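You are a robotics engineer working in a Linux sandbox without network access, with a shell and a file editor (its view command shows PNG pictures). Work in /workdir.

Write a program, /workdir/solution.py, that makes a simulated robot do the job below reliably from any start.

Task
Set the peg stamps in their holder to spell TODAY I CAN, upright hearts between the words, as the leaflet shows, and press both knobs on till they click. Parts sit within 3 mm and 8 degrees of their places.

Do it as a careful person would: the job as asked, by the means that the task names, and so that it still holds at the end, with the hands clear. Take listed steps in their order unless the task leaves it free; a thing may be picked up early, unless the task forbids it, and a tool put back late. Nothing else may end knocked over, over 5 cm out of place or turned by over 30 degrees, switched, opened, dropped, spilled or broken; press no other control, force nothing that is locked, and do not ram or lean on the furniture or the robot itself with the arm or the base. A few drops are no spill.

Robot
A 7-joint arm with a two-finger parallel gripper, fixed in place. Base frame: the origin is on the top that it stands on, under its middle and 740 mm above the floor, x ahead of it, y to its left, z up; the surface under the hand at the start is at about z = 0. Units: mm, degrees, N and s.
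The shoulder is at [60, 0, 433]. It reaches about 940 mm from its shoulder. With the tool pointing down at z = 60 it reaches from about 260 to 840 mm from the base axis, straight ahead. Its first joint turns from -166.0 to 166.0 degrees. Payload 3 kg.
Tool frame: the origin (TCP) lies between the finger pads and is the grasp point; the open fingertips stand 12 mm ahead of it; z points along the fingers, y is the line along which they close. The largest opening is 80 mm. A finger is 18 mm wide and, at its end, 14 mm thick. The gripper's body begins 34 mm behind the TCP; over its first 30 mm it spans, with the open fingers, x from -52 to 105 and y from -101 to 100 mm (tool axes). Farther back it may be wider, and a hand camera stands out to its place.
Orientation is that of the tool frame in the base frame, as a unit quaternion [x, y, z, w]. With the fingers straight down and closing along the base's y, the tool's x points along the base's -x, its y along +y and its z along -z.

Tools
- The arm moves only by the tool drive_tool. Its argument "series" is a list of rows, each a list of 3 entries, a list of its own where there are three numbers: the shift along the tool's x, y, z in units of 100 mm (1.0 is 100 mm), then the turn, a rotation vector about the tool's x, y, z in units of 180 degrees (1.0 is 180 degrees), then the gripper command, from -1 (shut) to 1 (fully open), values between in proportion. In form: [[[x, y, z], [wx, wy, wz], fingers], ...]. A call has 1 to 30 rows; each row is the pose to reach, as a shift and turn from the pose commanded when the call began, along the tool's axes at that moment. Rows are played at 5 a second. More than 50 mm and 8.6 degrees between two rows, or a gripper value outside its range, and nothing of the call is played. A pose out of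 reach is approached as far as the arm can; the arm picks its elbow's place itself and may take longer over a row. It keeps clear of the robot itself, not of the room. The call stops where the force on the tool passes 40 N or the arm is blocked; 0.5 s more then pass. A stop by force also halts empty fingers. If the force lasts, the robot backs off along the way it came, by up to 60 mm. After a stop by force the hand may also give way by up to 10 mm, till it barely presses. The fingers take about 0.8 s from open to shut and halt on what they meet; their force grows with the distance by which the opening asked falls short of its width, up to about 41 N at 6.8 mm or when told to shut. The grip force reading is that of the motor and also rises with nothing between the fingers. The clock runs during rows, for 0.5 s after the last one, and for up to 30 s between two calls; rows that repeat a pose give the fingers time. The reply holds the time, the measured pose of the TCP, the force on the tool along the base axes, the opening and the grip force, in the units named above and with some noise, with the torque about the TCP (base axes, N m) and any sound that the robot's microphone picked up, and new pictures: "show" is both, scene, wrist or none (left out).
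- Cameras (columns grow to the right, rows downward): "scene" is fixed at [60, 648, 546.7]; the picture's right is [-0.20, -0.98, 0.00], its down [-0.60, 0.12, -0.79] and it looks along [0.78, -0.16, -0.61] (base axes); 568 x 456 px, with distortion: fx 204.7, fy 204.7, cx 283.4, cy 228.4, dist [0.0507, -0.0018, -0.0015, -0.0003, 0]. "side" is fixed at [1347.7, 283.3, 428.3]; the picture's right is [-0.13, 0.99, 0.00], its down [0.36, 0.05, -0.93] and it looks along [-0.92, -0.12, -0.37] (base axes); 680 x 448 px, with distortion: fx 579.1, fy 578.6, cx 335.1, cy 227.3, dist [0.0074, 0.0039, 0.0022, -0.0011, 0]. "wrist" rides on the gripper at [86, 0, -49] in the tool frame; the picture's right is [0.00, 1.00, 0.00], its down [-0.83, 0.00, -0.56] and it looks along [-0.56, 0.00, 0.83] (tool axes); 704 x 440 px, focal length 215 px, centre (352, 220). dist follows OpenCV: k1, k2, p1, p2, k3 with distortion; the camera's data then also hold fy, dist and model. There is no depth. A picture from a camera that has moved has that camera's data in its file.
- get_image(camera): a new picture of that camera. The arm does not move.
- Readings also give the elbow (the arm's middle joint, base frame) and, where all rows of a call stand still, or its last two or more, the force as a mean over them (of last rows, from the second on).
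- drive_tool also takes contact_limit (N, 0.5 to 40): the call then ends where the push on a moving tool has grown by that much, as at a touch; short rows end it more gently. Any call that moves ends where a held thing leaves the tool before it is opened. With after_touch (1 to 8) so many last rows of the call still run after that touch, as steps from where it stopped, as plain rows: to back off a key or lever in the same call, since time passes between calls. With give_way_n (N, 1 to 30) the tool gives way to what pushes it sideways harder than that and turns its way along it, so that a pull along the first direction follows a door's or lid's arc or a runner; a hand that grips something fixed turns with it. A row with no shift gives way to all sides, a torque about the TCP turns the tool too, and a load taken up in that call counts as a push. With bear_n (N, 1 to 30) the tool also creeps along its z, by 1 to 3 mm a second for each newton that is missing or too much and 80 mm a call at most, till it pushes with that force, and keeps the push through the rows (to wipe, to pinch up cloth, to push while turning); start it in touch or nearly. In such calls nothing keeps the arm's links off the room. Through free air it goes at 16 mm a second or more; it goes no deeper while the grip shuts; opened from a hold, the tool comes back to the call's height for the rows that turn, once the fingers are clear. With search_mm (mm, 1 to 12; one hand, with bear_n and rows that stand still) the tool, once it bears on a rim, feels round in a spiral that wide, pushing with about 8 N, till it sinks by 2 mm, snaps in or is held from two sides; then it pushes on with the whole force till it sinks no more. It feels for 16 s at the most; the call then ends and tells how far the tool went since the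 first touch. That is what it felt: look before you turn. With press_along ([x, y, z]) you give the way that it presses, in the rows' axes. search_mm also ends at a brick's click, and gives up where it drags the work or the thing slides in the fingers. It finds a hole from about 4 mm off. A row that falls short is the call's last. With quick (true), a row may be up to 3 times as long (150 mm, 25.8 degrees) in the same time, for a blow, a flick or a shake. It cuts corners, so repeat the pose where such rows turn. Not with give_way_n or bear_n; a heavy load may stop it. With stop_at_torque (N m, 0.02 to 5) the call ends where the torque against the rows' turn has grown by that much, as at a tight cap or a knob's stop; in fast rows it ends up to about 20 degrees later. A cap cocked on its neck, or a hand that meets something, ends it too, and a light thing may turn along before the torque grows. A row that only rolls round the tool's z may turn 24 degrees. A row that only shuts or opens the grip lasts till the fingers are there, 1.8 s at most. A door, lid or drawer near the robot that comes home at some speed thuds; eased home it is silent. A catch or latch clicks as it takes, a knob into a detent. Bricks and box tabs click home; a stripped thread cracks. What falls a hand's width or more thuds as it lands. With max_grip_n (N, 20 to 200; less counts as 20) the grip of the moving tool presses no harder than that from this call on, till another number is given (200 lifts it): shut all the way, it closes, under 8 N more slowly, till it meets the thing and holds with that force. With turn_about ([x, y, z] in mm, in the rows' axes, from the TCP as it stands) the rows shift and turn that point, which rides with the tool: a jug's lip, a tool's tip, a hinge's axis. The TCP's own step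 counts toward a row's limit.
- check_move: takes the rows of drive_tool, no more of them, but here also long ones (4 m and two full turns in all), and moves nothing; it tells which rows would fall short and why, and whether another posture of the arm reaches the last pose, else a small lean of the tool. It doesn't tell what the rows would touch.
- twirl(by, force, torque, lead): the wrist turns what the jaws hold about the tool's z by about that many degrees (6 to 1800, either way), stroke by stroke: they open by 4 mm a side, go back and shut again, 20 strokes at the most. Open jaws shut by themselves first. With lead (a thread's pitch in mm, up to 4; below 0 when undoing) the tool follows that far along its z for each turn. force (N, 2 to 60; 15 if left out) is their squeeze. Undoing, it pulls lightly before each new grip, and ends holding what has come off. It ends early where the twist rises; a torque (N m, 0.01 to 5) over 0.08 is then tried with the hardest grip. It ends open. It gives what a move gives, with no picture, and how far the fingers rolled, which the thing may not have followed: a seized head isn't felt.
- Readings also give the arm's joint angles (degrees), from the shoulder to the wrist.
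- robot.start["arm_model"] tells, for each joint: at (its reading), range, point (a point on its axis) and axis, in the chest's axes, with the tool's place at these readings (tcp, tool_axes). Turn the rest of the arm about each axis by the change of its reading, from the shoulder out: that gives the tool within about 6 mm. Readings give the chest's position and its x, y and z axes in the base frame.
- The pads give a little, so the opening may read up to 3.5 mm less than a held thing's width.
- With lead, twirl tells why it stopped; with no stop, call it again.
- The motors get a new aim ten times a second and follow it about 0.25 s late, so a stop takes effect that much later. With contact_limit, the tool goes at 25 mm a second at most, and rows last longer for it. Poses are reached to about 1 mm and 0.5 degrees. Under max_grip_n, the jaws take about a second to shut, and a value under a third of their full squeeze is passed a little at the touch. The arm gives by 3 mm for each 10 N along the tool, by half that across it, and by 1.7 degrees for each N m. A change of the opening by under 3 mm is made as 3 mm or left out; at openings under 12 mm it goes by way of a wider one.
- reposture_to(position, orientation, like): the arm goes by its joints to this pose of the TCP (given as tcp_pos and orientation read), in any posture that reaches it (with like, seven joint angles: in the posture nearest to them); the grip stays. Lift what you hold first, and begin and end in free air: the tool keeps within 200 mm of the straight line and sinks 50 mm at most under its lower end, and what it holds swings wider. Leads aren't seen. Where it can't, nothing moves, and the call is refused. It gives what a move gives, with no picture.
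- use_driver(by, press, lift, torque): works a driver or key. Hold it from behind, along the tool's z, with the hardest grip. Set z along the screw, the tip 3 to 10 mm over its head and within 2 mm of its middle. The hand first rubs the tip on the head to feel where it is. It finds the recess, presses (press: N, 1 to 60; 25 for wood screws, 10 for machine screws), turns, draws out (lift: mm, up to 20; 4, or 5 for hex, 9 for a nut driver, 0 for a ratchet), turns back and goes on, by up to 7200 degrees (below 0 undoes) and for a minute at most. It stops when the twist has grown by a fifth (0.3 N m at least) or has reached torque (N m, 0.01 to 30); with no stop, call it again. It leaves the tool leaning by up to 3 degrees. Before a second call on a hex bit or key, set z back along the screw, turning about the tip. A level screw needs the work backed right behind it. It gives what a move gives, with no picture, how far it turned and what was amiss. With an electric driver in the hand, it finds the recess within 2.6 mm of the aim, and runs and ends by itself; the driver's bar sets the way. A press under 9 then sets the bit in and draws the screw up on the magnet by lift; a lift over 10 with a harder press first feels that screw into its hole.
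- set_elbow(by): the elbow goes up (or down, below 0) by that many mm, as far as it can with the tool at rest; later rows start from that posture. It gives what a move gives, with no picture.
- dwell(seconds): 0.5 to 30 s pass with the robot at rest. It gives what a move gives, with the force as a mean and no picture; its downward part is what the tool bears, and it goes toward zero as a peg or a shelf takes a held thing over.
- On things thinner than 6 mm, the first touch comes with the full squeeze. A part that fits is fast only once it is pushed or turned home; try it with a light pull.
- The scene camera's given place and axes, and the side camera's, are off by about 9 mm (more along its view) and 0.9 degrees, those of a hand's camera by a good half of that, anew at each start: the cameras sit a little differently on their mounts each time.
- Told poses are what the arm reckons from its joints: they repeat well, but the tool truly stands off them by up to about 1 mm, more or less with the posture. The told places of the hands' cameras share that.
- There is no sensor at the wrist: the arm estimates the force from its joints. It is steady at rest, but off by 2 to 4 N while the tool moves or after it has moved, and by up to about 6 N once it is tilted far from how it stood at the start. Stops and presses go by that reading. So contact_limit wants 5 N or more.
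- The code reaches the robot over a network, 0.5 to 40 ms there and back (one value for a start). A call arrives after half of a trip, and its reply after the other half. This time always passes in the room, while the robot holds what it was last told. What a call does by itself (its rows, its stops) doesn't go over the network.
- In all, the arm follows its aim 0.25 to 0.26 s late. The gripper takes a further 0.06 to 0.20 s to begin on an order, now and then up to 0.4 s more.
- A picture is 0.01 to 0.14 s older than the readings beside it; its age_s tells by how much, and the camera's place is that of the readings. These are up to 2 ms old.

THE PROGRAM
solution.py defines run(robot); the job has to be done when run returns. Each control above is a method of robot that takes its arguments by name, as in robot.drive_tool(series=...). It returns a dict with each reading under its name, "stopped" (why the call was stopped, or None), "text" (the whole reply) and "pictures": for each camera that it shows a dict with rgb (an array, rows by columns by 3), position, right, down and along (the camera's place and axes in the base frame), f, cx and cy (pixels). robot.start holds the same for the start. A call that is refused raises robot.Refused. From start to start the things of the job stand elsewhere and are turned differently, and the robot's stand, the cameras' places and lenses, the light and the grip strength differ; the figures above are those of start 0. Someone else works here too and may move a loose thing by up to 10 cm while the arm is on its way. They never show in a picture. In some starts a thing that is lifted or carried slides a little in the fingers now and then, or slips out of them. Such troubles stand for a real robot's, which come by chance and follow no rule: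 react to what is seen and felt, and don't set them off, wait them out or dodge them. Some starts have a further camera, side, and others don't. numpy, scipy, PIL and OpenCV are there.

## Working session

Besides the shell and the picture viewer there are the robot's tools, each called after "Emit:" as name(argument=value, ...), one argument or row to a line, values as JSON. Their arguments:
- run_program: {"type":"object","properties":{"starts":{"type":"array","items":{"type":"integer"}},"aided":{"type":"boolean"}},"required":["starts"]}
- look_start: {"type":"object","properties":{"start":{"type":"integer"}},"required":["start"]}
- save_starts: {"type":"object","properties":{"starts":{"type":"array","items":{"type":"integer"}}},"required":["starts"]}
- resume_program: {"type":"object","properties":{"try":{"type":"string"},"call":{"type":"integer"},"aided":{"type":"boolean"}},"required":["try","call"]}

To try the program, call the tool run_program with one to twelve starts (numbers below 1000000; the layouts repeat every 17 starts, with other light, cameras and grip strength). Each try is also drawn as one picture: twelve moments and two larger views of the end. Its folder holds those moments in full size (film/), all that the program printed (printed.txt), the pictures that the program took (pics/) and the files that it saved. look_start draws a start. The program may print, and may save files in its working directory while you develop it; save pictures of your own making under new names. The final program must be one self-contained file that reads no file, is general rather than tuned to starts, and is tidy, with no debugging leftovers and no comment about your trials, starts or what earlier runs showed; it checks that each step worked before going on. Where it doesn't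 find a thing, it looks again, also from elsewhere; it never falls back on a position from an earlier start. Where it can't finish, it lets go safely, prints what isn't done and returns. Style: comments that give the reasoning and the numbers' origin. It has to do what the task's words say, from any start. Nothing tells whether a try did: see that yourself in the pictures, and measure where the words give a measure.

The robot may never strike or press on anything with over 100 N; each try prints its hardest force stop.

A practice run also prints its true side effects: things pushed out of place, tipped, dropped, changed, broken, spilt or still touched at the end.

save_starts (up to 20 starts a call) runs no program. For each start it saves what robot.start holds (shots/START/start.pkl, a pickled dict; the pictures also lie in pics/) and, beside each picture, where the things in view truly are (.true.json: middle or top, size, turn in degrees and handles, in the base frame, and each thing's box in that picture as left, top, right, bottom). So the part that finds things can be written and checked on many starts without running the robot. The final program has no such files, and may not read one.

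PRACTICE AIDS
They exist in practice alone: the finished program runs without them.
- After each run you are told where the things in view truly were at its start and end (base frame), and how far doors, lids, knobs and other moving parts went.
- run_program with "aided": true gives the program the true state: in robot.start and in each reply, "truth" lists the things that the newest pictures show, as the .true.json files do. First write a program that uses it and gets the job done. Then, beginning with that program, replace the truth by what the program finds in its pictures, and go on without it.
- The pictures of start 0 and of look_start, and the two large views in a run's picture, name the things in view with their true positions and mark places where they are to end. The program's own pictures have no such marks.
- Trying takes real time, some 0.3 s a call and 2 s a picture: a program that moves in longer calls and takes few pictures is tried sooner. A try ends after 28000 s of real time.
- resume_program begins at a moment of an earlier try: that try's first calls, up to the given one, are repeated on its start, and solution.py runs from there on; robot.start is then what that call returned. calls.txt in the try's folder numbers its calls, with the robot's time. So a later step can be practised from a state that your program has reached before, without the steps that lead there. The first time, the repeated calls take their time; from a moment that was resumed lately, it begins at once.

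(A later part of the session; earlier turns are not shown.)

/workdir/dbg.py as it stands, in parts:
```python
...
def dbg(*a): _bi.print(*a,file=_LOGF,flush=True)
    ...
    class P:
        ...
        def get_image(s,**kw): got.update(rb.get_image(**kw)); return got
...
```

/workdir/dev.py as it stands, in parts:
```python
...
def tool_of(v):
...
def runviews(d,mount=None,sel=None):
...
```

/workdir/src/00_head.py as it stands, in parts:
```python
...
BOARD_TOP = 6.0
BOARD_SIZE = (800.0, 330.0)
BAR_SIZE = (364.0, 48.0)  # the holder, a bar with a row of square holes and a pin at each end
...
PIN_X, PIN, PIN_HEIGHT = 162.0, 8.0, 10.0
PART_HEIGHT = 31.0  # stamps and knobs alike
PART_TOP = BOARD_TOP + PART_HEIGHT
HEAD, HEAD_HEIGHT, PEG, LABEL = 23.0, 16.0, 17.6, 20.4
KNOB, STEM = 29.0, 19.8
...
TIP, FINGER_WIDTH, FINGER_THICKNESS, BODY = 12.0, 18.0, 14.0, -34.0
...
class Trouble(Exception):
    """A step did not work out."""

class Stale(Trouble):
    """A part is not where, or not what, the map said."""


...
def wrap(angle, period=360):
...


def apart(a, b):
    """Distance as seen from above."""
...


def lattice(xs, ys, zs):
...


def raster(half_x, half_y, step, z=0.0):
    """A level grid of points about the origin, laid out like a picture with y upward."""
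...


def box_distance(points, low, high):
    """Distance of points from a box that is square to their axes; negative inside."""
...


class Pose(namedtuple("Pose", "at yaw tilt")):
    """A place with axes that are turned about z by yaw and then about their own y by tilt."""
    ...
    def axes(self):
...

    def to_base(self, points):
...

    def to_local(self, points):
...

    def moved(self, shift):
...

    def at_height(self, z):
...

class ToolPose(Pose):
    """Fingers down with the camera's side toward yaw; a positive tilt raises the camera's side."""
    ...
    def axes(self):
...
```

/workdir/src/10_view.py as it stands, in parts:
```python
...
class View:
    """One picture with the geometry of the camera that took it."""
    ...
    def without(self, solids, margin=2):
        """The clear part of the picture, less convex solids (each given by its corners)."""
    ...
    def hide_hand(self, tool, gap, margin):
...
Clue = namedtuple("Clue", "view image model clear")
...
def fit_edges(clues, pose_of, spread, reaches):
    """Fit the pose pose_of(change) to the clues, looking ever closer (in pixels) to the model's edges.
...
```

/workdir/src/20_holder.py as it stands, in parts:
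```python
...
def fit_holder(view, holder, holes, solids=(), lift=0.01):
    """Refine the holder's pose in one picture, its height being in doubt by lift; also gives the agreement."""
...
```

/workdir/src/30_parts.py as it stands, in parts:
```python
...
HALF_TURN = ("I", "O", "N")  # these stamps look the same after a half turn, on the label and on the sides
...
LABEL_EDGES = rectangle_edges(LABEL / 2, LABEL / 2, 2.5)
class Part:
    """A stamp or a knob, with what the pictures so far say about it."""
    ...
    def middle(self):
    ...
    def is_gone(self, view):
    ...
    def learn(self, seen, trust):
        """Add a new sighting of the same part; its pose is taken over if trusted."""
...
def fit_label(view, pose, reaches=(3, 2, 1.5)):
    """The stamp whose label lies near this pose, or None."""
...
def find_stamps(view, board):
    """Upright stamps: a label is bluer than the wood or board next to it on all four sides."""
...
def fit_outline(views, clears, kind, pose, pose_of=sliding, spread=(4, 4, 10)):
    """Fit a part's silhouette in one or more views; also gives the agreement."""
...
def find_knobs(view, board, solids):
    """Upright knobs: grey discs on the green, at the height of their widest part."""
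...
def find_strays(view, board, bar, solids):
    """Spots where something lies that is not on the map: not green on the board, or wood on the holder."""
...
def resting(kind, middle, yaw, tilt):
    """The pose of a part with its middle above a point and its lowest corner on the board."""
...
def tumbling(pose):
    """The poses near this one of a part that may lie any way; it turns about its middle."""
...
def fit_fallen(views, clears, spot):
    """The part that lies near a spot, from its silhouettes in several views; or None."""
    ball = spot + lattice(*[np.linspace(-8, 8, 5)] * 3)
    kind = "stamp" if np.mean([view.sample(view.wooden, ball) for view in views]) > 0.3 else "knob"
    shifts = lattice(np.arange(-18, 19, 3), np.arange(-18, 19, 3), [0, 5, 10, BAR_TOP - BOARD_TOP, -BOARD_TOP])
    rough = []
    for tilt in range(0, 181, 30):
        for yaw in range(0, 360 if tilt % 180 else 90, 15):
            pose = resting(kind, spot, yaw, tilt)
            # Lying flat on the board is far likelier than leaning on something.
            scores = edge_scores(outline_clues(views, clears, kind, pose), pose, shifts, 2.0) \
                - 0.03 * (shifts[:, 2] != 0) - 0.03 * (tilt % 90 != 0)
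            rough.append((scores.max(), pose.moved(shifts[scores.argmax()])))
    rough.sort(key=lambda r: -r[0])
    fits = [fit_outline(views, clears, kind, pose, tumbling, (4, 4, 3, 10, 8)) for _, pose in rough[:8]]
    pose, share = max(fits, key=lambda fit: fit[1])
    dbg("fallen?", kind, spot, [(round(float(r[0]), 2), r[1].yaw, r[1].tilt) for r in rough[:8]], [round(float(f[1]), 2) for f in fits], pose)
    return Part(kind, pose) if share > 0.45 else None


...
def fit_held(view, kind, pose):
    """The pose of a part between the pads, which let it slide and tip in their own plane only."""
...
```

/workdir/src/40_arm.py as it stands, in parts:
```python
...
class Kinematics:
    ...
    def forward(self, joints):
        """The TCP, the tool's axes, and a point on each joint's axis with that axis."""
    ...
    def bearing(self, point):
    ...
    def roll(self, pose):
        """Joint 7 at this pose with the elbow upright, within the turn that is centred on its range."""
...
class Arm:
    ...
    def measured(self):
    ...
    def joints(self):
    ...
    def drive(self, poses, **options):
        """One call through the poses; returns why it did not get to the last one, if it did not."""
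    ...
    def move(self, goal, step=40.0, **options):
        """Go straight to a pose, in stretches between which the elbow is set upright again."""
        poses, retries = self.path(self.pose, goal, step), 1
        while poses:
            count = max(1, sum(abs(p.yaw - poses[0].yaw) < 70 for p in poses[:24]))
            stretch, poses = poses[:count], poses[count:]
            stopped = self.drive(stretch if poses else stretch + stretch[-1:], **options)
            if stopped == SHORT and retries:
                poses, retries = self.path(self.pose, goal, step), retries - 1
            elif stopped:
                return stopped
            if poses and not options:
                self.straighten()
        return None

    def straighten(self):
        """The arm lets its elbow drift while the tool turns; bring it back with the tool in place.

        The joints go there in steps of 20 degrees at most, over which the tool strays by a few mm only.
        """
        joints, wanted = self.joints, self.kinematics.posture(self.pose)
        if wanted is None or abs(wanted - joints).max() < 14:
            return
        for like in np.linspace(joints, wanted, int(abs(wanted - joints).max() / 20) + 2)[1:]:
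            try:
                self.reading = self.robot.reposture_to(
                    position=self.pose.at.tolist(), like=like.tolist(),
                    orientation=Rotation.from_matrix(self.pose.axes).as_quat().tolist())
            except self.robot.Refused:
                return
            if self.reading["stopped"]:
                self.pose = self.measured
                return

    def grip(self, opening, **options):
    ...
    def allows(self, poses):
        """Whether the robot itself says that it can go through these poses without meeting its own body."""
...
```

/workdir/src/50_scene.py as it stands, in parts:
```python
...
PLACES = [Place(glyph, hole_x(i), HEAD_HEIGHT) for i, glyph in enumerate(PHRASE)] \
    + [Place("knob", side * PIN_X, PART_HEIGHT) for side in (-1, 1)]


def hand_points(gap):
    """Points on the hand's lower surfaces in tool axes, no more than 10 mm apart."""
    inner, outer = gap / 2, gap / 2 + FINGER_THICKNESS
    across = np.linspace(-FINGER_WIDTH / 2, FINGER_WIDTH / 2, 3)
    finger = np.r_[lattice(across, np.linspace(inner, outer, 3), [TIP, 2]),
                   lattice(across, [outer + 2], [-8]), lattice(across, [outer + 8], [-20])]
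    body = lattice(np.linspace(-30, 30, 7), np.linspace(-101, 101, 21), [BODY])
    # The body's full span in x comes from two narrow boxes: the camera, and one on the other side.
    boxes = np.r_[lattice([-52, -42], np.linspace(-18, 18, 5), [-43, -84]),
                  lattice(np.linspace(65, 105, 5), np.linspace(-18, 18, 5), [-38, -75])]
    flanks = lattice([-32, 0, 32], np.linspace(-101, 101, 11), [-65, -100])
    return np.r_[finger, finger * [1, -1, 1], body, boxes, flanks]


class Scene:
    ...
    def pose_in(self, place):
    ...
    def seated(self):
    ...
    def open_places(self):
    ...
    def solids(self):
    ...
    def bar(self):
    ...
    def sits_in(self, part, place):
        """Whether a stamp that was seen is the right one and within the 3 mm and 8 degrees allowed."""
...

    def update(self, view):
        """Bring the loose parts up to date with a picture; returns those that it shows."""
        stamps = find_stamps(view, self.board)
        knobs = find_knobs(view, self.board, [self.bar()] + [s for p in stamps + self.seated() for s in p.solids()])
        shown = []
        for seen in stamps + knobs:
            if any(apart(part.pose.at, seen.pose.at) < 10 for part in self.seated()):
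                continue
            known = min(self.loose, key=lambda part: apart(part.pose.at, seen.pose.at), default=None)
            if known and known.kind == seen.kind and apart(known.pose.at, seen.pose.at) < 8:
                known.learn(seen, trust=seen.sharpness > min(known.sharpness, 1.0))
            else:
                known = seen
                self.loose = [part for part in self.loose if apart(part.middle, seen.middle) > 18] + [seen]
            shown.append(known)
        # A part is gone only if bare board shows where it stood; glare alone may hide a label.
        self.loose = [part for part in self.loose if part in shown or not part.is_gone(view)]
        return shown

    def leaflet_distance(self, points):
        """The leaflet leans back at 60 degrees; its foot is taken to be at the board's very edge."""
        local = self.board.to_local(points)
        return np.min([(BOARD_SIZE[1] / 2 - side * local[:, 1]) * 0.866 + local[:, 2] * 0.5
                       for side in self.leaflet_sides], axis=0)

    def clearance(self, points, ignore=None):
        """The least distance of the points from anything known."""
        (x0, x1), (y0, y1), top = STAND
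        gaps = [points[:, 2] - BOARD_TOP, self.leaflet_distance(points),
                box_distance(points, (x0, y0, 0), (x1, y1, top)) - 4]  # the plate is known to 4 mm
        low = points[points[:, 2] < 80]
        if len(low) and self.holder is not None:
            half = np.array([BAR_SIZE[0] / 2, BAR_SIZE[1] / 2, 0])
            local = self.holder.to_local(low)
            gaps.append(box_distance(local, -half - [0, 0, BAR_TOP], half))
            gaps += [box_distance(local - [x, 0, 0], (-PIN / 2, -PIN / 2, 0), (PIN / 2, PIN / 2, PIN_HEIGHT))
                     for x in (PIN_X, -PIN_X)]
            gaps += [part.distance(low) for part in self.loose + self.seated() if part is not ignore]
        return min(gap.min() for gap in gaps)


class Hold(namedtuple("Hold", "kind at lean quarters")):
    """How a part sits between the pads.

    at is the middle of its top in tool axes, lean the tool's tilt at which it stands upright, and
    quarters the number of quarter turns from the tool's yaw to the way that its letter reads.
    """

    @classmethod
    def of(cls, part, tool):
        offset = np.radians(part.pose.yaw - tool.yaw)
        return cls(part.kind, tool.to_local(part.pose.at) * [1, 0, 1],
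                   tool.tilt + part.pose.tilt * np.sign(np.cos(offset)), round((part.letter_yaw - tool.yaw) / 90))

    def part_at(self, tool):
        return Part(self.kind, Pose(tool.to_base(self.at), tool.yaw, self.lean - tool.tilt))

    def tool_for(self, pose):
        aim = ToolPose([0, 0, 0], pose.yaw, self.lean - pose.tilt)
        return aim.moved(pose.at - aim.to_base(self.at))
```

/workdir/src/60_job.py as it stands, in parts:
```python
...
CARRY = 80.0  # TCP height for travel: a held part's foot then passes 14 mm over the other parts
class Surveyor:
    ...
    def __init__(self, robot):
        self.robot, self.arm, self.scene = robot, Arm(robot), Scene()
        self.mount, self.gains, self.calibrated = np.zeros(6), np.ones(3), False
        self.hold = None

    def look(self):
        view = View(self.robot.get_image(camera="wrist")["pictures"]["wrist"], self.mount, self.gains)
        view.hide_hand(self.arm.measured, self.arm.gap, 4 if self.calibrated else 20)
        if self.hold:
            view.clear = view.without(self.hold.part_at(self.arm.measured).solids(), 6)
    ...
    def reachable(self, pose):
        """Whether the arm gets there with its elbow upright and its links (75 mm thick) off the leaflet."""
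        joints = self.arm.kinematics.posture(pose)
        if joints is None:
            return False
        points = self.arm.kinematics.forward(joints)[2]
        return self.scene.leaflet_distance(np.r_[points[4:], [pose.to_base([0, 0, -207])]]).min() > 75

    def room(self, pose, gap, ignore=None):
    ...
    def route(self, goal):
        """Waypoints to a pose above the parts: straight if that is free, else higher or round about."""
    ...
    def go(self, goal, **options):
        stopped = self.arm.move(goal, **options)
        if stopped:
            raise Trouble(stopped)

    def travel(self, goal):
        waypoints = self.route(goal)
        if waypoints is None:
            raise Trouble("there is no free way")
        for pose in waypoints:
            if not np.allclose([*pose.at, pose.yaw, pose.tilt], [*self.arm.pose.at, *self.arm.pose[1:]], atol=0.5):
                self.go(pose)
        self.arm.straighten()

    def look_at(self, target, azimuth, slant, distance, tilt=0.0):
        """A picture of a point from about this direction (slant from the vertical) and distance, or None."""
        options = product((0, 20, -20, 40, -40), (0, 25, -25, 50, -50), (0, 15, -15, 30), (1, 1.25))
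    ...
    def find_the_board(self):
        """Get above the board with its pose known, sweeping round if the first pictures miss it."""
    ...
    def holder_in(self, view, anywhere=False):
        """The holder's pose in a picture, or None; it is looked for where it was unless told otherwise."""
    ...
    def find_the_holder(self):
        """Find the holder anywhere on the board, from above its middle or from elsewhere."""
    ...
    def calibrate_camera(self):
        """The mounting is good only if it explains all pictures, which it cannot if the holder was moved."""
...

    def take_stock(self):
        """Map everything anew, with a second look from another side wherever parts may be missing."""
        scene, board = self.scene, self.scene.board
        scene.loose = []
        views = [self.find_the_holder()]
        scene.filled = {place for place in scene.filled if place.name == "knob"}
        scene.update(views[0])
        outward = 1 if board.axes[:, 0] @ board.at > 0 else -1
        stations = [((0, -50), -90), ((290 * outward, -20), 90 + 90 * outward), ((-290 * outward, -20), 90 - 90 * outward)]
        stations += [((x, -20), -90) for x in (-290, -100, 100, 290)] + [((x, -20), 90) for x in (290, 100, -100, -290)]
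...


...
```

```bash
cd /workdir && cat > t11.py <<'E'
from dev import *
V=runviews('007_start5')
for idx in ((11,12,13),(21,22,23),(31,32,33)):
    g=tool_of(V[idx[2]+1])
    for i in idx:
        v=V[i]; P=Pose([g.at[0],g.at[1],37],g.yaw); v.clear[:]=1
        p=fit_label(v,P,(5,3,2))
        if p:
            q,_=fit_edges([Clue(v,v.blue,LABEL_EDGES,v.clear)],lambda c:Pose(p.pose.at+c[:3],p.pose.yaw+c[3]),[30,30,30,5],(1.5,1.5))
            print(i,P.to_local(p.pose.at),P.to_local(q.at))
for i in (16,17,18,20,26,27,30,36,37,41,47,48):
    v=V[i]; H=Pose([507.8,202.4,22],180.55); t=tool_of(v)
    h,s=fit_holder(v,H,range(3,11)); h2,s2=fit_holder(v,H,range(3,11),lift=5); print(i,round(t.yaw),round(t.at[2]),h.at-H.at,round(h.yaw,2),round(s,2),h2.at-H.at)
E
python3 t11.py
```

```text
11 [-1.17 -0.36  0.  ] [-2.2  -0.38 -1.13]
12 [-0.87 -0.25  0.  ] [-2.27 -0.27 -1.21]
13 [-0.93 -0.2   0.  ] [-2.38 -0.31 -0.84]
21 [-0.31 -0.71  0.  ] [-1.43 -0.75 -1.24]
22 [-0.6  -0.62  0.  ] [-1.91 -0.63 -1.09]
31 [-0.51  0.29  0.  ] [-1.14  0.3  -0.7 ]
32 [-0.92  0.43  0.  ] [-2.18  0.42 -1.04]
33 [-0.43  0.59  0.  ] [-1.86  0.56 -0.84]
16 1 79 [-0.37  0.09 -0.  ] 180.52 0.75 [-0.45  0.1  -0.25]
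17 1 53 [-0.35  0.14 -0.  ] 180.51 0.87 [-0.44  0.14 -0.25]
18 1 35 [-0.15  0.   -0.  ] 180.53 0.96 [-0.29  0.   -0.27]
20 1 79 [-0.33  0.28 -0.  ] 180.52 1.0 [-0.4   0.28 -0.2 ]
26 181 80 [-0.32  0.12 -0.  ] 180.54 0.89 [-0.18  0.12 -0.13]
27 181 54 [-0.13  0.14  0.  ] 180.57 0.82 [-0.19  0.13  0.1 ]
30 181 80 [-0.01  0.14  0.  ] 180.57 0.89 [-0.06  0.15  0.12]
36 1 80 [ 0.3   0.23 -0.  ] 180.54 0.61 [ 0.11  0.22 -0.22]
37 1 54 [-0.46  0.13  0.  ] 180.51 0.69 [-0.41  0.13  0.02]
41 1 80 [ 0.29  0.18 -0.  ] 180.51 0.88 [ 0.13  0.18 -0.1 ]
47 1 80 [ 0.61 -0.41  0.  ] 180.55 0.92 [ 0.07 -0.46 -0.5 ]
48 1 63 [ 0.6  -0.55  0.  ] 180.54 0.85 [ 0.6  -0.58  0.02]
```

```bash
cd /workdir && python3 - <<'E'
s=open('src/00_head.py').read()
s=s.replace('''class Stale(Trouble):
    """A part is not where, or not what, the map said."""
''','''class Lost(Trouble):
    """A part has left the fingers or the place where it was; spot is where to start looking."""

    def __init__(self, why, spot):
        super().__init__(why)
        self.spot = np.array([spot[0], spot[1], BOARD_TOP + HEAD / 2])
''')
open('src/00_head.py','w').write(s)

s=open('src/40_arm.py').read()
s=s.replace("sum(abs(p.yaw - poses[0].yaw) < 70 for p in poses[:24])","sum(abs(p.yaw - poses[0].yaw) + abs(p.tilt - poses[0].tilt) < 70 for p in poses[:24])")
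s=s.replace('''        if wanted is None or abs(wanted - joints).max() < 14:
            return
''','''        cramped = abs(joints[6] - self.kinematics.limits[6]).min() < 40
        if wanted is None or abs(wanted - joints)[[0, 2, 6] if cramped else [0, 2]].max() < 14:
            return
''')
open('src/40_arm.py','w').write(s)

s=open('src/50_scene.py').read()
i=s.index('    def update(self, view)'); j=s.index('    def leaflet_distance')
s=s[:i]+'''    def update(self, view):
        """Bring the map up to date with the standing parts that a picture shows; returns those."""
        stamps = find_stamps(view, self.board)
        hidden = stamps + self.seated() + [part for part in self.loose if not part.standing]
        knobs = find_knobs(view, self.board, [self.bar()] + [solid for part in hidden for solid in part.solids()])
        shown = []
        for seen in stamps + knobs:
            if any(apart(part.pose.at, seen.pose.at) < 10 for part in self.seated()):
                continue
            known = min(self.loose, key=lambda part: apart(part.pose.at, seen.pose.at), default=None)
            if known and known.standing and known.kind == seen.kind and apart(known.pose.at, seen.pose.at) < 8:
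                known.learn(seen, trust=seen.sharpness > min(known.sharpness, 1.0))
            else:
                known = seen
                self.loose = [part for part in self.loose if apart(part.middle, seen.middle) > 18] + [seen]
            shown.append(known)
        # A part is gone only if bare board shows where it stood; glare alone may hide a label.
        self.loose = [part for part in self.loose if part in shown or not part.is_gone(view)]
        for place, part in product(self.open_places(), shown):
            if part.kind == "stamp" and part.sharpness > 0.7 and part in self.loose and self.sits_in(part, place):
                self.filled.add(place)
                self.loose.remove(part)
        return shown

    def strays(self, views):
        """Spots where the pictures show something that is not on the map, the plainest first."""
        found = [stray for view in views for stray in find_strays(view, self.board, self.bar(), self.solids())]
        spots = []
        for _, spot in sorted(found, key=lambda stray: -stray[0]):
            if all(apart(spot, other) > 15 for other in spots):
                spots.append(spot)
        return spots

    def complete(self):
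        return len(self.loose) + len(self.filled) >= len(PLACES) + len(SPARES)

'''+s[j:]
s=s.replace('''def hand_points(gap):''','''SPARES = ("B", "E", "R")


def hand_points(gap):''').replace('for side in (-1, 1)]\n\n\nSPARES','for side in (-1, 1)]\nSPARES')
s=s.replace('''    def clearance(self, points, ignore=None):
        """The least distance of the points from anything known."""''','''    def clearance(self, points, ignore=None, below=80):
        """The least distance of the points from anything known; only those below a height can meet a part."""''').replace('points[:, 2] < 80]','points[:, 2] < below]')
i=s.index('class Hold(')
s=s[:i]+'''class Hold(namedtuple("Hold", "kind at lean quarters")):
    """How a part sits between the pads.

    at is the middle of its top in tool axes, lean the tool's tilt at which it stands upright, and
    quarters the number of quarter turns from the tool's yaw to the way that its letter reads.
    """

    @classmethod
    def of(cls, part, tool):
        facing = 1 if abs(wrap(part.pose.yaw - tool.yaw)) < 135 else -1
        return cls(part.kind, tool.to_local(part.pose.at) * [1, 0, 1], tool.tilt + facing * part.pose.tilt,
                   round((part.letter_yaw - tool.yaw) / 90))

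    def part_at(self, tool):
        return Part(self.kind, Pose(tool.to_base(self.at), tool.yaw, self.lean - tool.tilt))

    def tool_for(self, pose):
        aim = ToolPose([0, 0, 0], pose.yaw, self.lean - pose.tilt)
        return aim.moved(pose.at - aim.to_base(self.at))

    def rest(self):
        """The best way to put the part down: its final tilt (upright if possible) and its tilt when let go.

        Near the board the tool can tilt from -26 to 56 degrees. A part that is let go within 12 degrees
        of a resting face settles on it, since it tips over only from about 25 degrees on.
        """
        for final in (0, 90, -90, 180, -180):
            tool_tilt = np.clip(wrap(self.lean - final), -26, 56)
            if abs(wrap(self.lean - tool_tilt - final)) <= 12:
                return final, wrap(self.lean - tool_tilt)


'''
open('src/50_scene.py','w').write(s)

s=open('src/60_job.py').read()
s=s.replace('''        self.hold = None

    def look(self):
        view = View(self.robot.get_image(camera="wrist")["pictures"]["wrist"], self.mount, self.gains)
        view.hide_hand(self.arm.measured, self.arm.gap, 4 if self.calibrated else 20)
''','''        self.hold = None

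    def look(self):
        view = View(self.robot.get_image(camera="wrist")["pictures"]["wrist"], self.mount, self.gains)
        view.hide_hand(self.arm.measured, self.arm.gap, 2 if self.calibrated else 20)
''')
s=s.replace('''        points = self.arm.kinematics.forward(joints)[2]
        return self.scene.leaflet_distance(np.r_[points[4:], [pose.to_base([0, 0, -207])]]).min() > 75
''','''        wrist = np.r_[self.arm.kinematics.forward(joints)[2][4:], [pose.to_base([0, 0, -207])]]
        return self.scene.clearance(wrist, below=140) > 75
''').replace("its links (75 mm thick) off the leaflet.","its wrist (75 mm in radius) off everything.")
s=s.replace('''        stopped = self.arm.move(goal, **options)
        if stopped:
            raise Trouble(stopped)
''','''        stopped = self.arm.move(goal, **options)
        self.check_grip()
        if stopped:
            raise Trouble(stopped)

    def check_grip(self):
        """The pads give by up to 3.5 mm; a smaller opening means that the part has left them."""
        if self.hold and self.arm.gap < (STEM if self.hold.kind == "knob" else PEG) - 4:
            self.hold = None
            raise Lost("the part has slipped out of the fingers", self.arm.measured.at)

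    def rise(self):
        if self.arm.pose.at[2] < CARRY - 1:
            self.go(self.arm.pose.at_height(max(CARRY, self.arm.pose.at[2] + 30)))
''')
i=s.index('    def take_stock(self)')
s=s[:i]+'''    def look_around(self, spot):
        """Look at a spot from three sides, and map what stands or lies near it."""
        scene, yaw = self.scene, self.arm.pose.yaw
        scene.loose = [part for part in scene.loose if apart(part.middle, spot) > 20]
        self.arm.opening = 80
        views = [view for side in (0, 65, -65) for view in [self.look_at(spot, yaw + side, 28, 150)] if view]
        shown = [scene.update(view) for view in views]
        # From one side a fallen knob may look as if it stood.
        scene.loose = [part for part in scene.loose if part.kind == "stamp" or apart(part.middle, spot) > 90
                       or not part.standing or sum(part in parts for parts in shown) >= min(2, len(views))]
        for stray in scene.strays(views) + [spot]:
            if scene.complete():
                break
            if apart(stray, spot) < 110 and all(apart(stray, part.middle) > 15 for part in scene.loose):
                part = fit_fallen(views, [view.without(scene.solids()) for view in views], stray)
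                if part and all(np.linalg.norm(part.middle - other.middle) > 18 for other in scene.loose + scene.seated()):
                    scene.loose.append(part)
        dbg("around", [(p.name, p.middle.round().tolist(), round(p.letter_yaw), round(p.pose.tilt)) for p in scene.loose if apart(p.middle, spot) < 110], len(scene.loose) + len(scene.filled))

    def take_stock(self):
        """Map everything anew, with more looks from other sides for as long as parts are missing."""
        scene, board = self.scene, self.scene.board
        self.arm.opening = 80
        views = [self.find_the_holder()]
        scene.loose, scene.filled = [], {place for place in scene.filled if place.name == "knob"}
        scene.update(views[0])
        out = 1 if board.axes[:, 0] @ board.at > 0 else -1
        stations = [(0, -40, -90), (290 * out, -20, 90 + 90 * out), (-290 * out, -20, 90 - 90 * out)]
        stations += [(x, -20, -90) for x in (-290, -100, 100, 290)] + [(x, -20, 90) for x in (290, 100, -100, -290)]
        examined = []
        for number, (x, y, side) in enumerate(stations, 1):
            view = self.look_at(board.to_base([x, y, 0]), board.yaw + side, 22, 185)
            if view:
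                scene.update(view)
                views.append(view)
            for spot in scene.strays(views)[:4] if number in (3, 7, 11) else []:
                if not scene.complete() and all(apart(spot, other) > 30 for other in examined):
                    examined.append(spot)
                    self.look_around(spot)
            if number >= 3 and scene.complete():
                break
        dbg("stock", [(p.name, p.pose.at.round().tolist(), round(p.letter_yaw)) for p in scene.loose], [p.name for p in PLACES if p in scene.filled])


# ---------------------------------------------------------------- the job

Grasp = namedtuple("Grasp", "turn tilt")  # the tool's yaw is that of the part's pose plus turn


def width_of(kind):
    return KNOB if kind == "knob" else HEAD


def grasp_pose(part, grasp):
    """The pads on the middle of the head, with the fingertips above what the part sits or will sit on."""
    aim = ToolPose([0, 0, 0], part.pose.yaw + grasp.turn, grasp.tilt)
    # A fallen part is taken nearer to the tips, which have to clear the board both before and after.
    tool = aim.moved(part.pose.to_base([0, 0, -HEAD_HEIGHT / 2]) - aim.to_base([0, 0, 4 if part.standing else 7]))
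    tips = tool.to_base(lattice([-FINGER_WIDTH / 2, FINGER_WIDTH / 2], [0], [TIP]))[:, 2].min()
    if part.standing:
        floor = part.pose.at[2] - HEAD_HEIGHT + (1.5 if part.kind == "stamp" else 0)
    else:
        floor = max(np.concatenate(part.solids())[:, 2].min(), BOARD_TOP) + 3.5
    return tool.moved([0, 0, max(0, floor - tips)])


def opening_for(part, grasp):
    """6 mm of play on either side, four times the error in a part's measured place."""
    skew = np.radians(abs(wrap(grasp.turn, 90))) if part.kind == "stamp" else 0
    return width_of(part.kind) * (np.cos(skew) + np.sin(skew)) + 12


class Job(Surveyor):
    # ---- planning

    def can_stoop(self, tool, gap, least, ignore=None):
        """Whether the hand can go straight down to a pose from travelling height."""
        return all(self.room(tool.at_height(z), gap, ignore) > least for z in np.linspace(tool.at[2], CARRY, 5)) \\
            and self.reachable(tool) and self.reachable(tool.at_height(CARRY))

    def wrist_travel(self, pose):
        return abs(self.arm.kinematics.roll(pose) - self.arm.kinematics.roll(self.arm.pose))

    def seat_pose(self, hold, place):
        """A tool pose that puts the held part in its place, with room to open the fingers; or None."""
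        pose = self.scene.pose_in(place)
        if hold.kind == "knob":
            turns = (0, 180, 30, -30, 150, -150)
        elif hold.quarters % 2:  # the fingers would be where the neighbours are
            turns = ()
        else:
            turns = (0, 180) if place.name in HALF_TURN else (-90 * hold.quarters,)
        tools = [hold.tool_for(Pose(pose.at, pose.yaw + angle)) for angle in turns]
        tools.sort(key=lambda tool: self.wrist_travel(tool) + 10 * abs(wrap(tool.yaw - pose.yaw, 180)))
        return next((tool for tool in tools if self.can_stoop(tool, width_of(hold.kind) + 8, 0.5)), None)

    def grasps(self, part, place):
        """Feasible grasps, the best first, each with whether the part can go straight to its place from it.

        A stamp that is taken askew is turned square by the closing pads; it is set aside first.
        """
        if part.kind == "knob" and part.pose.tilt % 180 == 0:
            turns = range(0, 360, 15)
        else:
            turns = [q + skew for q in range(0, 360, 180 if part.pose.tilt % 180 else 90) for skew in (0, 12, -12, 24, -24)]
        tilts = (0, 10, -10, 20, -20, 30, 40) if part.standing else (-26, -22, -15, 0, 15, 30, 45, 52)

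        def cost(grasp):
            tool = grasp_pose(part, grasp)
            final, tilt = Hold.of(part, tool).rest()
            askew = abs(wrap(grasp.turn, 90)) if part.kind == "stamp" or part.pose.tilt % 180 else 0
            return 2 * abs(final) + 2 * abs(wrap(tilt - final)) + abs(grasp.tilt) + 1.5 * askew + self.wrist_travel(tool) / 50

        options = sorted((Grasp(*option) for option in product(turns, tilts)), key=cost)
        square = [g for g in options if abs(g.tilt) <= 20 and (part.kind == "knob" or g.turn % 90 == 0)]
        for direct, grasp in [(True, g) for g in square if part.standing] + [(False, g) for g in options]:
            tool = grasp_pose(part, grasp)
            if self.can_stoop(tool, opening_for(part, grasp), 3, part) \\
                    and (not direct or self.seat_pose(Hold.of(part, tool), place)):
                yield grasp, direct

    def free_spots(self):
        """Clear spots on the board, where the hand can later come straight down; near and roomy ones first."""
        scene, shoulder = self.scene, self.arm.kinematics.shoulder
        spots = scene.board.to_base(raster(BOARD_SIZE[0] / 2 - 40, BOARD_SIZE[1] / 2 - 35, 20)).reshape(-1, 3)
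        others = np.array([part.middle for part in scene.loose + scene.seated()] + [[0, 0, 0]])
        half = np.array(BAR_SIZE) / 2
        free = np.minimum(np.linalg.norm((spots[:, None] - others)[..., :2], axis=2).min(1) - KNOB / 2,
                          box_distance(scene.holder.to_local(spots)[:, :2], -half, half))
        cost = [apart(spot, self.arm.pose.at) - 8 * min(room, 65) for spot, room in zip(spots, free)]
        return [spots[i] for i in np.argsort(cost) if free[i] > 30 and 360 < apart(spots[i], shoulder) < 660]

    # ---- taking hold

    def confirm(self, part):
        """Look at a part from just above and correct its pose, for someone may have moved it."""
        view = self.look()
        spot = part.middle
        shown = self.scene.update(view)
        if part.standing and part in shown:
            return
        if not part.standing and part in self.scene.loose:
            others = [solid for other in self.scene.loose if other is not part for solid in other.solids()]
            pose, share = fit_outline([view], [view.without(others)], part.kind, part.pose, spread=(2, 2, 4))
            dbg("confirm", pose, round(share, 2))
            if share > 0.45:
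                part.pose = pose
                return
        if not any(apart(other.middle, spot) < 18 for other in shown) and not (part not in self.scene.loose and self.scene.complete()):
            raise Lost(f"the {part.name} is not where it was", spot)

    def approach(self, part, place):
        """Hover above a part. Returns a grasp and whether it is direct, or None if the look changed the plan."""
        arm, believed = self.arm, (part.name, part.letter_yaw)
        for grasp, direct in islice(self.grasps(part, place), 12):
            hover = grasp_pose(part, grasp).at_height(CARRY)
            arm.opening = opening_for(part, grasp)
            dbg("pick", part.name, grasp, direct)
            if not self.route(hover):
                continue
            self.travel(hover)
            self.confirm(part)
            if part not in self.scene.loose or part.name != believed[0] or abs(part.letter_yaw - believed[1]) > 45:
                return None
            tool = grasp_pose(part, grasp)
            if self.can_stoop(tool, arm.opening, 2, part) and arm.allows([tool.at_height(CARRY), tool]):
                return grasp, direct
        raise Trouble(f"there is no way to take hold of the {part.name}")

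    def take(self, part, grasp):
        arm, tool = self.arm, grasp_pose(part, grasp)
        self.go(tool.at_height(max(tool.at[2] + 24, CARRY - 24)))
        if arm.move(tool, step=5, contact_limit=8):
            raise Lost("the hand met something", part.middle)
        arm.grip(0)
        if not -4 < arm.gap - width_of(part.kind) < 2:  # the pads give by up to 3.5 mm
            arm.grip(opening_for(part, grasp))
            raise Lost("the fingers did not close on the head", part.middle)
        self.scene.loose.remove(part)
        self.hold, self.carried = Hold.of(part, arm.measured), part
        # The picture has a bias of its own, so this first sight only serves to tell later changes.
        self.sighted = self.sight(self.look()) or self.hold
        if np.linalg.norm(self.sighted.at - self.hold.at) > 3.5 or abs(self.sighted.lean - self.hold.lean) > 5:
            self.hold = self.sighted
        self.go(tool.at_height(CARRY + max(0, tool.at[2] - PART_TOP)))

    def sight(self, view):
        """The hold as a picture shows it, or None if it does not show it plainly."""
        tool = self.arm.measured
        pose, share = fit_held(view, self.hold.kind, self.hold.part_at(tool).pose)
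        dbg("held", tool.to_local(pose.at) - self.hold.at, round(tool.tilt + pose.tilt - self.hold.lean, 1), round(share, 2))
        if share > 0.7:
            return self.hold._replace(at=tool.to_local(pose.at) * [1, 0, 1], lean=tool.tilt + pose.tilt)

    def follow_slide(self, view):
        """Correct the hold if the part has slid in the fingers; returns whether it has."""
        now = self.sight(view)
        if now is None:
            return False
        shift, tip = now.at - self.sighted.at, now.lean - self.sighted.lean
        # Light alone changes the fit by up to 1.2 mm along the line of sight and by 2 degrees.
        if np.linalg.norm(shift) < 1.5 and abs(tip) < 3:
            return False
        self.hold = self.hold._replace(at=self.hold.at + shift, lean=self.hold.lean + tip * (abs(tip) >= 3))
        self.sighted = now
        return True

    # ---- setting down

    def lower(self, tool, above, beyond):
        """Go down toward a pose, the last stretch by feel; returns how far above it the tool ends."""
        self.go(tool.moved([0, 0, above]))
        self.arm.move(tool.moved([0, 0, -beyond]), step=2, contact_limit=6)
        self.check_grip()
        return self.arm.measured.at[2] - tool.at[2]

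    def release(self, play):
        self.arm.grip(width_of(self.hold.kind) + play)
        self.hold = None
        self.rise()

    def set_aside(self):
        """Put the held part on a free spot, as upright as the hold allows, to be taken again from there."""
        arm, part = self.arm, self.carried
        for _ in range(3):
            hold = self.hold
            final, tilt = hold.rest()
            for spot in self.free_spots()[:60]:
                poses = [resting(hold.kind, spot, arm.kinematics.bearing(spot) + angle, tilt) for angle in range(0, 360, 30)]
                tools = sorted(map(hold.tool_for, poses), key=self.wrist_travel)
                tool = next((t for t in tools if self.can_stoop(t, width_of(hold.kind) + 12, 1.5)
                             and self.route(t.at_height(CARRY))), None)
                if tool:
                    break
            else:
                raise Trouble("there is no free spot")
            self.travel(tool.at_height(CARRY))
            view = self.look()
            self.scene.update(view)
            if not self.follow_slide(view) and self.can_stoop(tool, width_of(hold.kind) + 12, 1.5):
                break
        if self.lower(tool, 14, 5) > 10:
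            raise Trouble("something is in the way")
        self.release(12)
        pose = resting(hold.kind, hold.part_at(tool).middle, tool.yaw, final)
        if part.standing:
            part.pose = Pose(pose.at, tool.yaw + 90 * round((part.pose.yaw - part.letter_yaw) / 90 + hold.quarters))
        else:
            part = Part(hold.kind, pose, sharpness=0.1 * (final == 0))
        self.scene.loose.append(part)

    def seat(self, place):
        """Carry the held part to its place and set it in."""
        arm, scene = self.arm, self.scene
        for _ in range(4):
            tool = self.seat_pose(self.hold, place)
            if tool is None:
                return self.set_aside()
            self.travel(tool.at_height(tool.at[2] + 45))
            view = self.look()
            self.follow_slide(view)
            holder = self.holder_in(view)
            if holder is None:
                self.find_the_holder()
                continue
            scene.holder = holder
            tool = self.seat_pose(self.hold, place)
            if tool and apart(tool.at, arm.pose.at) < 6:
                break
        else:
            raise Trouble("the holder does not stay put")
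        depth = PIN_HEIGHT if place.name == "knob" else PART_HEIGHT - HEAD_HEIGHT
        short = self.lower(tool, depth + 8, 4)
        dbg("seat", place, "short", round(short, 1), (arm.measured.at - tool.at))
        if short > depth + 7:
            raise Trouble("something is in the way")
        if short > depth / 2:  # it stands on the rim
            arm.drive([arm.pose] * 6, bear_n=10, search_mm=4, press_along=(-arm.pose.axes[2]).tolist())
            self.check_grip()
            short = arm.measured.at[2] - tool.at[2]
            dbg("searched", round(short, 1), (arm.measured.at - tool.at))
        if short > depth / 2:
            raise Trouble("the part does not go in")
        if place.name == "knob":
            self.press_home()
        self.release(8)
        view = self.look()
        if place.name == "knob":
            scene.filled.add(place)
        else:
            seen = fit_label(view, scene.pose_in(place))
            dbg("seated", seen and (seen.name, seen.pose.at - scene.pose_in(place).at, seen.letter_yaw - scene.holder.yaw))
            if not (seen and scene.sits_in(seen, place)):
                raise Lost("the stamp is not seen in its place", scene.pose_in(place).at)
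            scene.filled.add(place)

    def press_home(self):
        """Push harder and harder till the knob clicks. The arm gives by 3 mm for each 10 N."""
        for force in (18, 26, 34):
            if "heard" in self.arm.reading:
                return
            self.arm.move(self.arm.pose.moved([0, 0, -4 - 0.3 * force]), step=1.5, contact_limit=force)
        if "heard" not in self.arm.reading:
            raise Trouble("the knob does not click")

    # ---- the whole of it

    def part_for(self, place):
        """The nearest part that belongs in a place; failing that, one that cannot be read as it lies."""
        goal = self.scene.pose_in(place).at
        for name in (place.name, "knob" if place.name == "knob" else "stamp"):
            parts = [part for part in self.scene.loose if part.name == name]
            if parts:
                return min(parts, key=lambda part: apart(part.middle, goal) - 1000 * part.standing)
        raise Trouble(f"no {place.name} is on the map")

    def fill(self, place):
        for _ in range(12):
            try:
                part = self.part_for(place)
                plan = self.approach(part, place)
                if plan:
                    grasp, direct = plan
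                    self.take(part, grasp)
                    self.seat(place) if direct else self.set_aside()
            except Lost as lost:
                print(f"Looking again: {lost}.")
                dbg("LOST", lost)
                self.rise()
                self.look_around(lost.spot)
            if place in self.scene.filled:
                return
        raise Trouble(f"the {place.name} does not get to its place")

    def clear_hand(self):
        """Get the hand up and empty."""
        self.rise()
        if self.hold:
            self.set_aside()

    def work(self):
        self.find_the_board()
        for _ in range(8):
            try:
                self.clear_hand()
                if not self.calibrated:
                    self.calibrate_camera()
                self.take_stock()
                if not self.scene.open_places():
                    break
                for place in PLACES:
                    if place not in self.scene.filled:
                        self.fill(place)
            except Trouble as trouble:
                print(f"Taking stock again: {trouble}.")
                dbg("TROUBLE", trouble)
        print("open:", [p.name for p in self.scene.open_places()])


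def run(robot):
    Job(robot).work()
'''
open('src/60_job.py','w').write(s)
s=open('src/30_parts.py').read()
s=s.replace('''    return Part(kind, pose) if share > 0.45 else None
''','''    if abs(wrap(pose.tilt, 180)) < 12:  # on its foot or on its head
        pose = tumbling(pose)([0, 0, 0, 0, -wrap(pose.tilt, 180)])
        pose = Pose(pose.at, pose.yaw, round(pose.tilt))
    return Part(kind, pose) if share > 0.45 else None
''')
open('src/30_parts.py','w').write(s)
E
./mk.sh dbg.py
```

```text
1602 solution.py
```

Emit:
run_program(
  starts=[5,2],
  aided=true,
)

```text
start 5: the program crashed; ended at 235 s after 182 calls; force stops 0; side effects: peg is still touched; picture: runs/009_start5/film.png
truly, at the start (base frame, mm): stamp holder middle [508.0, 202.0, 19.0], turned -179.0 degrees; letter t stamp middle [267.0, 245.0, 22.0], turned 101.0 degrees; letter o stamp middle [759.0, 190.0, 22.0], turned -175.0 degrees; letter d stamp middle [677.0, 329.0, 22.0], turned -89.0 degrees; letter a stamp middle [187.0, 323.0, 22.0], turned 175.0 degrees; letter y stamp middle [757.0, 330.0, 22.0], turned -179.0 degrees; heart stamp middle [828.0, 261.0, 22.0], turned 1.0 degrees; letter i stamp middle [188.0, 253.0, 22.0], turned -174.0 degrees; heart stamp middle [357.0, 327.0, 22.0], turned -95.0 degrees; letter c stamp middle [775.0, 256.0, 22.0], turned 172.0 degrees; letter a stamp middle [829.0, 191.0, 22.0], turned -176.0 degrees; letter n stamp middle [259.0, 184.0, 22.0], turned 177.0 degrees; holder knob middle [545.0, 311.0, 22.0], turned 66.0 degrees; holder knob middle [434.0, 308.0, 22.0], turned -143.0 degrees; stamping board middle [508.0, 237.0, 3.0], turned -179.0 degrees; prompt stamp leaflet middle [398.0, -54.0, 133.0],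 turned 179.0 degrees
truly, at the end (base frame, mm): stamp holder middle [508.0, 202.0, 19.0], turned -179.0 degrees; letter t stamp middle [633.0, 203.0, 23.0], turned -179.0 degrees; letter o stamp middle [609.0, 203.0, 23.0], turned -180.0 degrees; letter d stamp middle [583.0, 203.0, 23.0], turned -179.0 degrees; letter a stamp middle [187.0, 323.0, 22.0], turned 175.0 degrees; letter y stamp middle [533.0, 202.0, 23.0], turned -180.0 degrees; heart stamp middle [828.0, 259.0, 22.0], turned 1.0 degrees; letter i stamp middle [484.0, 202.0, 23.0], turned -179.0 degrees; heart stamp middle [508.0, 202.0, 23.0], turned -179.0 degrees; letter c stamp middle [775.0, 256.0, 22.0], turned 172.0 degrees; letter a stamp middle [558.0, 203.0, 23.0], turned 180.0 degrees; letter n stamp middle [259.0, 184.0, 22.0], turned 177.0 degrees; holder knob middle [545.0, 311.0, 22.0], turned 66.0 degrees; holder knob middle [434.0, 308.0, 22.0], turned -143.0 degrees; letter b stamp middle [827.0, 331.0, 22.0], turned -179.0 degrees; stamping board middle [508.0, 237.0, 3.0], turned -179.0 degrees
Traceback (most recent call last):
  File "solution.py", line 1564, in run
    Job(robot).work()
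    ~~~~~~~~~~~~~~~^^
  File "solution.py", line 1556, in work
    self.fill(place)
    ~~~~~~~~~^^^^^^^
  File "solution.py", line 1527, in fill
    self.take(part, grasp)
    ~~~~~~~~~^^^^^^^^^^^^^
  File "solution.py", line 1385, in take
    self.sighted = self.sight(self.look()) or self.hold
                   ~~~~~~~~~~^^^^^^^^^^^^^
  File "solution.py", line 1393, in sight
    pose, share = fit_held(view, self.hold.kind, self.hold.part_at(tool).pose)
                  ~~~~~~~~^^^^^^^^^^^^^^^^^^^^^^^^^^^^^^^^^^^^^^^^^^^^^^^^^^^^
  File "solution.py", line 722, in fit_held
    scores = edge_scores(held_clues(view, kind, tipped), tipped, shifts, 0.8) \
             ~~~~~~~~~~~^^^^^^^^^^^^^^^^^^^^^^^^^^^^^^^^^^^^^^^^^^^^^^^^^^^^^
  File "solution.py", line 255, in edge_scores
    seen = view.sees(outer, clear)
  File "solution.py", line 176, in sees
    return self.sample(self.clear if clear is None else clear, points) > 0.99
           ~~~~~~~~~~~^^^^^^^^^^^^^^^^^^^^^^^^^^^^^^^^^^^^^^^^^^^^^^^^
  File "solution.py", line 172, in sample
    values = cv2.remap(image, grid[..., 0], grid[..., 1], cv2.INTER_LINEAR)
cv2.error: OpenCV(4.12.0) /io/opencv/modules/imgproc/src/imgwarp.cpp:1703: error: (-215:Assertion failed) !_map1.empty() in function 'remap'

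start 2: the program crashed; ended at 337 s after 249 calls; force stops 0; side effects: peg is still touched; picture: runs/009_start2/film.png
truly, at the start (base frame, mm): stamp holder middle [538.0, 129.0, 19.0], turned 178.0 degrees; letter t stamp middle [290.0, 193.0, 22.0], turned 178.0 degrees; letter o stamp middle [787.0, 105.0, 22.0], turned -178.0 degrees; letter d stamp middle [714.0, 262.0, 22.0], turned -95.0 degrees; letter a stamp middle [222.0, 265.0, 22.0], turned 172.0 degrees; letter y stamp middle [792.0, 245.0, 22.0], turned 178.0 degrees; heart stamp middle [859.0, 173.0, 22.0], turned -2.0 degrees; letter i stamp middle [220.0, 196.0, 22.0], turned -177.0 degrees; heart stamp middle [362.0, 279.0, 22.0], turned 62.0 degrees; letter c stamp middle [789.0, 175.0, 22.0], turned 88.0 degrees; letter a stamp middle [846.0, 112.0, 22.0], turned -122.0 degrees; letter n stamp middle [287.0, 123.0, 22.0], turned 174.0 degrees; holder knob middle [568.0, 263.0, 22.0], turned -106.0 degrees; holder knob middle [482.0, 256.0, 22.0], turned 178.0 degrees; letter e stamp middle [292.0, 263.0, 22.0], turned -175.0 degrees; letter r stamp middle [217.0, 126.0, 22.0], turned 178.0 degrees
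truly, at the end (base frame, mm): stamp holder middle [537.0, 128.0, 19.0], turned 178.0 degrees; letter t stamp middle [663.0, 125.0, 23.0], turned 178.0 degrees; letter o stamp middle [637.0, 125.0, 23.0], turned 178.0 degrees; letter d stamp middle [612.0, 126.0, 23.0], turned 178.0 degrees; letter a stamp middle [222.0, 265.0, 22.0], turned 172.0 degrees; letter y stamp middle [563.0, 128.0, 23.0], turned 178.0 degrees; heart stamp middle [859.0, 173.0, 22.0], turned -2.0 degrees; letter i stamp middle [513.0, 129.0, 23.0], turned 179.0 degrees; heart stamp middle [537.0, 127.0, 23.0], turned 179.0 degrees; letter c stamp middle [789.0, 175.0, 22.0], turned 88.0 degrees; letter a stamp middle [587.0, 127.0, 23.0], turned 179.0 degrees; letter n stamp middle [287.0, 123.0, 22.0], turned 174.0 degrees; holder knob middle [568.0, 263.0, 22.0], turned -106.0 degrees; holder knob middle [482.0, 256.0, 22.0], turned 178.0 degrees; letter b stamp middle [862.0, 243.0, 22.0], turned 178.0 degrees; stamping board middle [539.0, 164.0, 3.0], turned 178.0 degrees
Looking again: the stamp is not seen in its place.
Looking again: the stamp is not seen in its place.
Traceback (most recent call last):
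  File "solution.py", line 1564, in run
    Job(robot).work()
    ~~~~~~~~~~~~~~~^^
  File "solution.py", line 1556, in work
    self.fill(place)
    ~~~~~~~~~^^^^^^^
  File "solution.py", line 1527, in fill
    self.take(part, grasp)
    ~~~~~~~~~^^^^^^^^^^^^^
  File "solution.py", line 1385, in take
    self.sighted = self.sight(self.look()) or self.hold
                   ~~~~~~~~~~^^^^^^^^^^^^^
  File "solution.py", line 1393, in sight
    pose, share = fit_held(view, self.hold.kind, self.hold.part_at(tool).pose)
                  ~~~~~~~~^^^^^^^^^^^^^^^^^^^^^^^^^^^^^^^^^^^^^^^^^^^^^^^^^^^^
  File "solution.py", line 722, in fit_held
    scores = edge_scores(held_clues(view, kind, tipped), tipped, shifts, 0.8) \
             ~~~~~~~~~~~^^^^^^^^^^^^^^^^^^^^^^^^^^^^^^^^^^^^^^^^^^^^^^^^^^^^^
  File "solution.py", line 255, in edge_scores
    seen = view.sees(outer, clear)
  File "solution.py", line 176, in sees
    return self.sample(self.clear if clear is None else clear, points) > 0.99
           ~~~~~~~~~~~^^^^^^^^^^^^^^^^^^^^^^^^^^^^^^^^^^^^^^^^^^^^^^^^
  File "solution.py", line 172, in sample
    values = cv2.remap(image, grid[..., 0], grid[..., 1], cv2.INTER_LINEAR)
cv2.error: OpenCV(4.12.0) /io/opencv/modules/imgproc/src/imgwarp.cpp:1703: error: (-215:Assertion failed) !_map1.empty() in function 'remap'
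```

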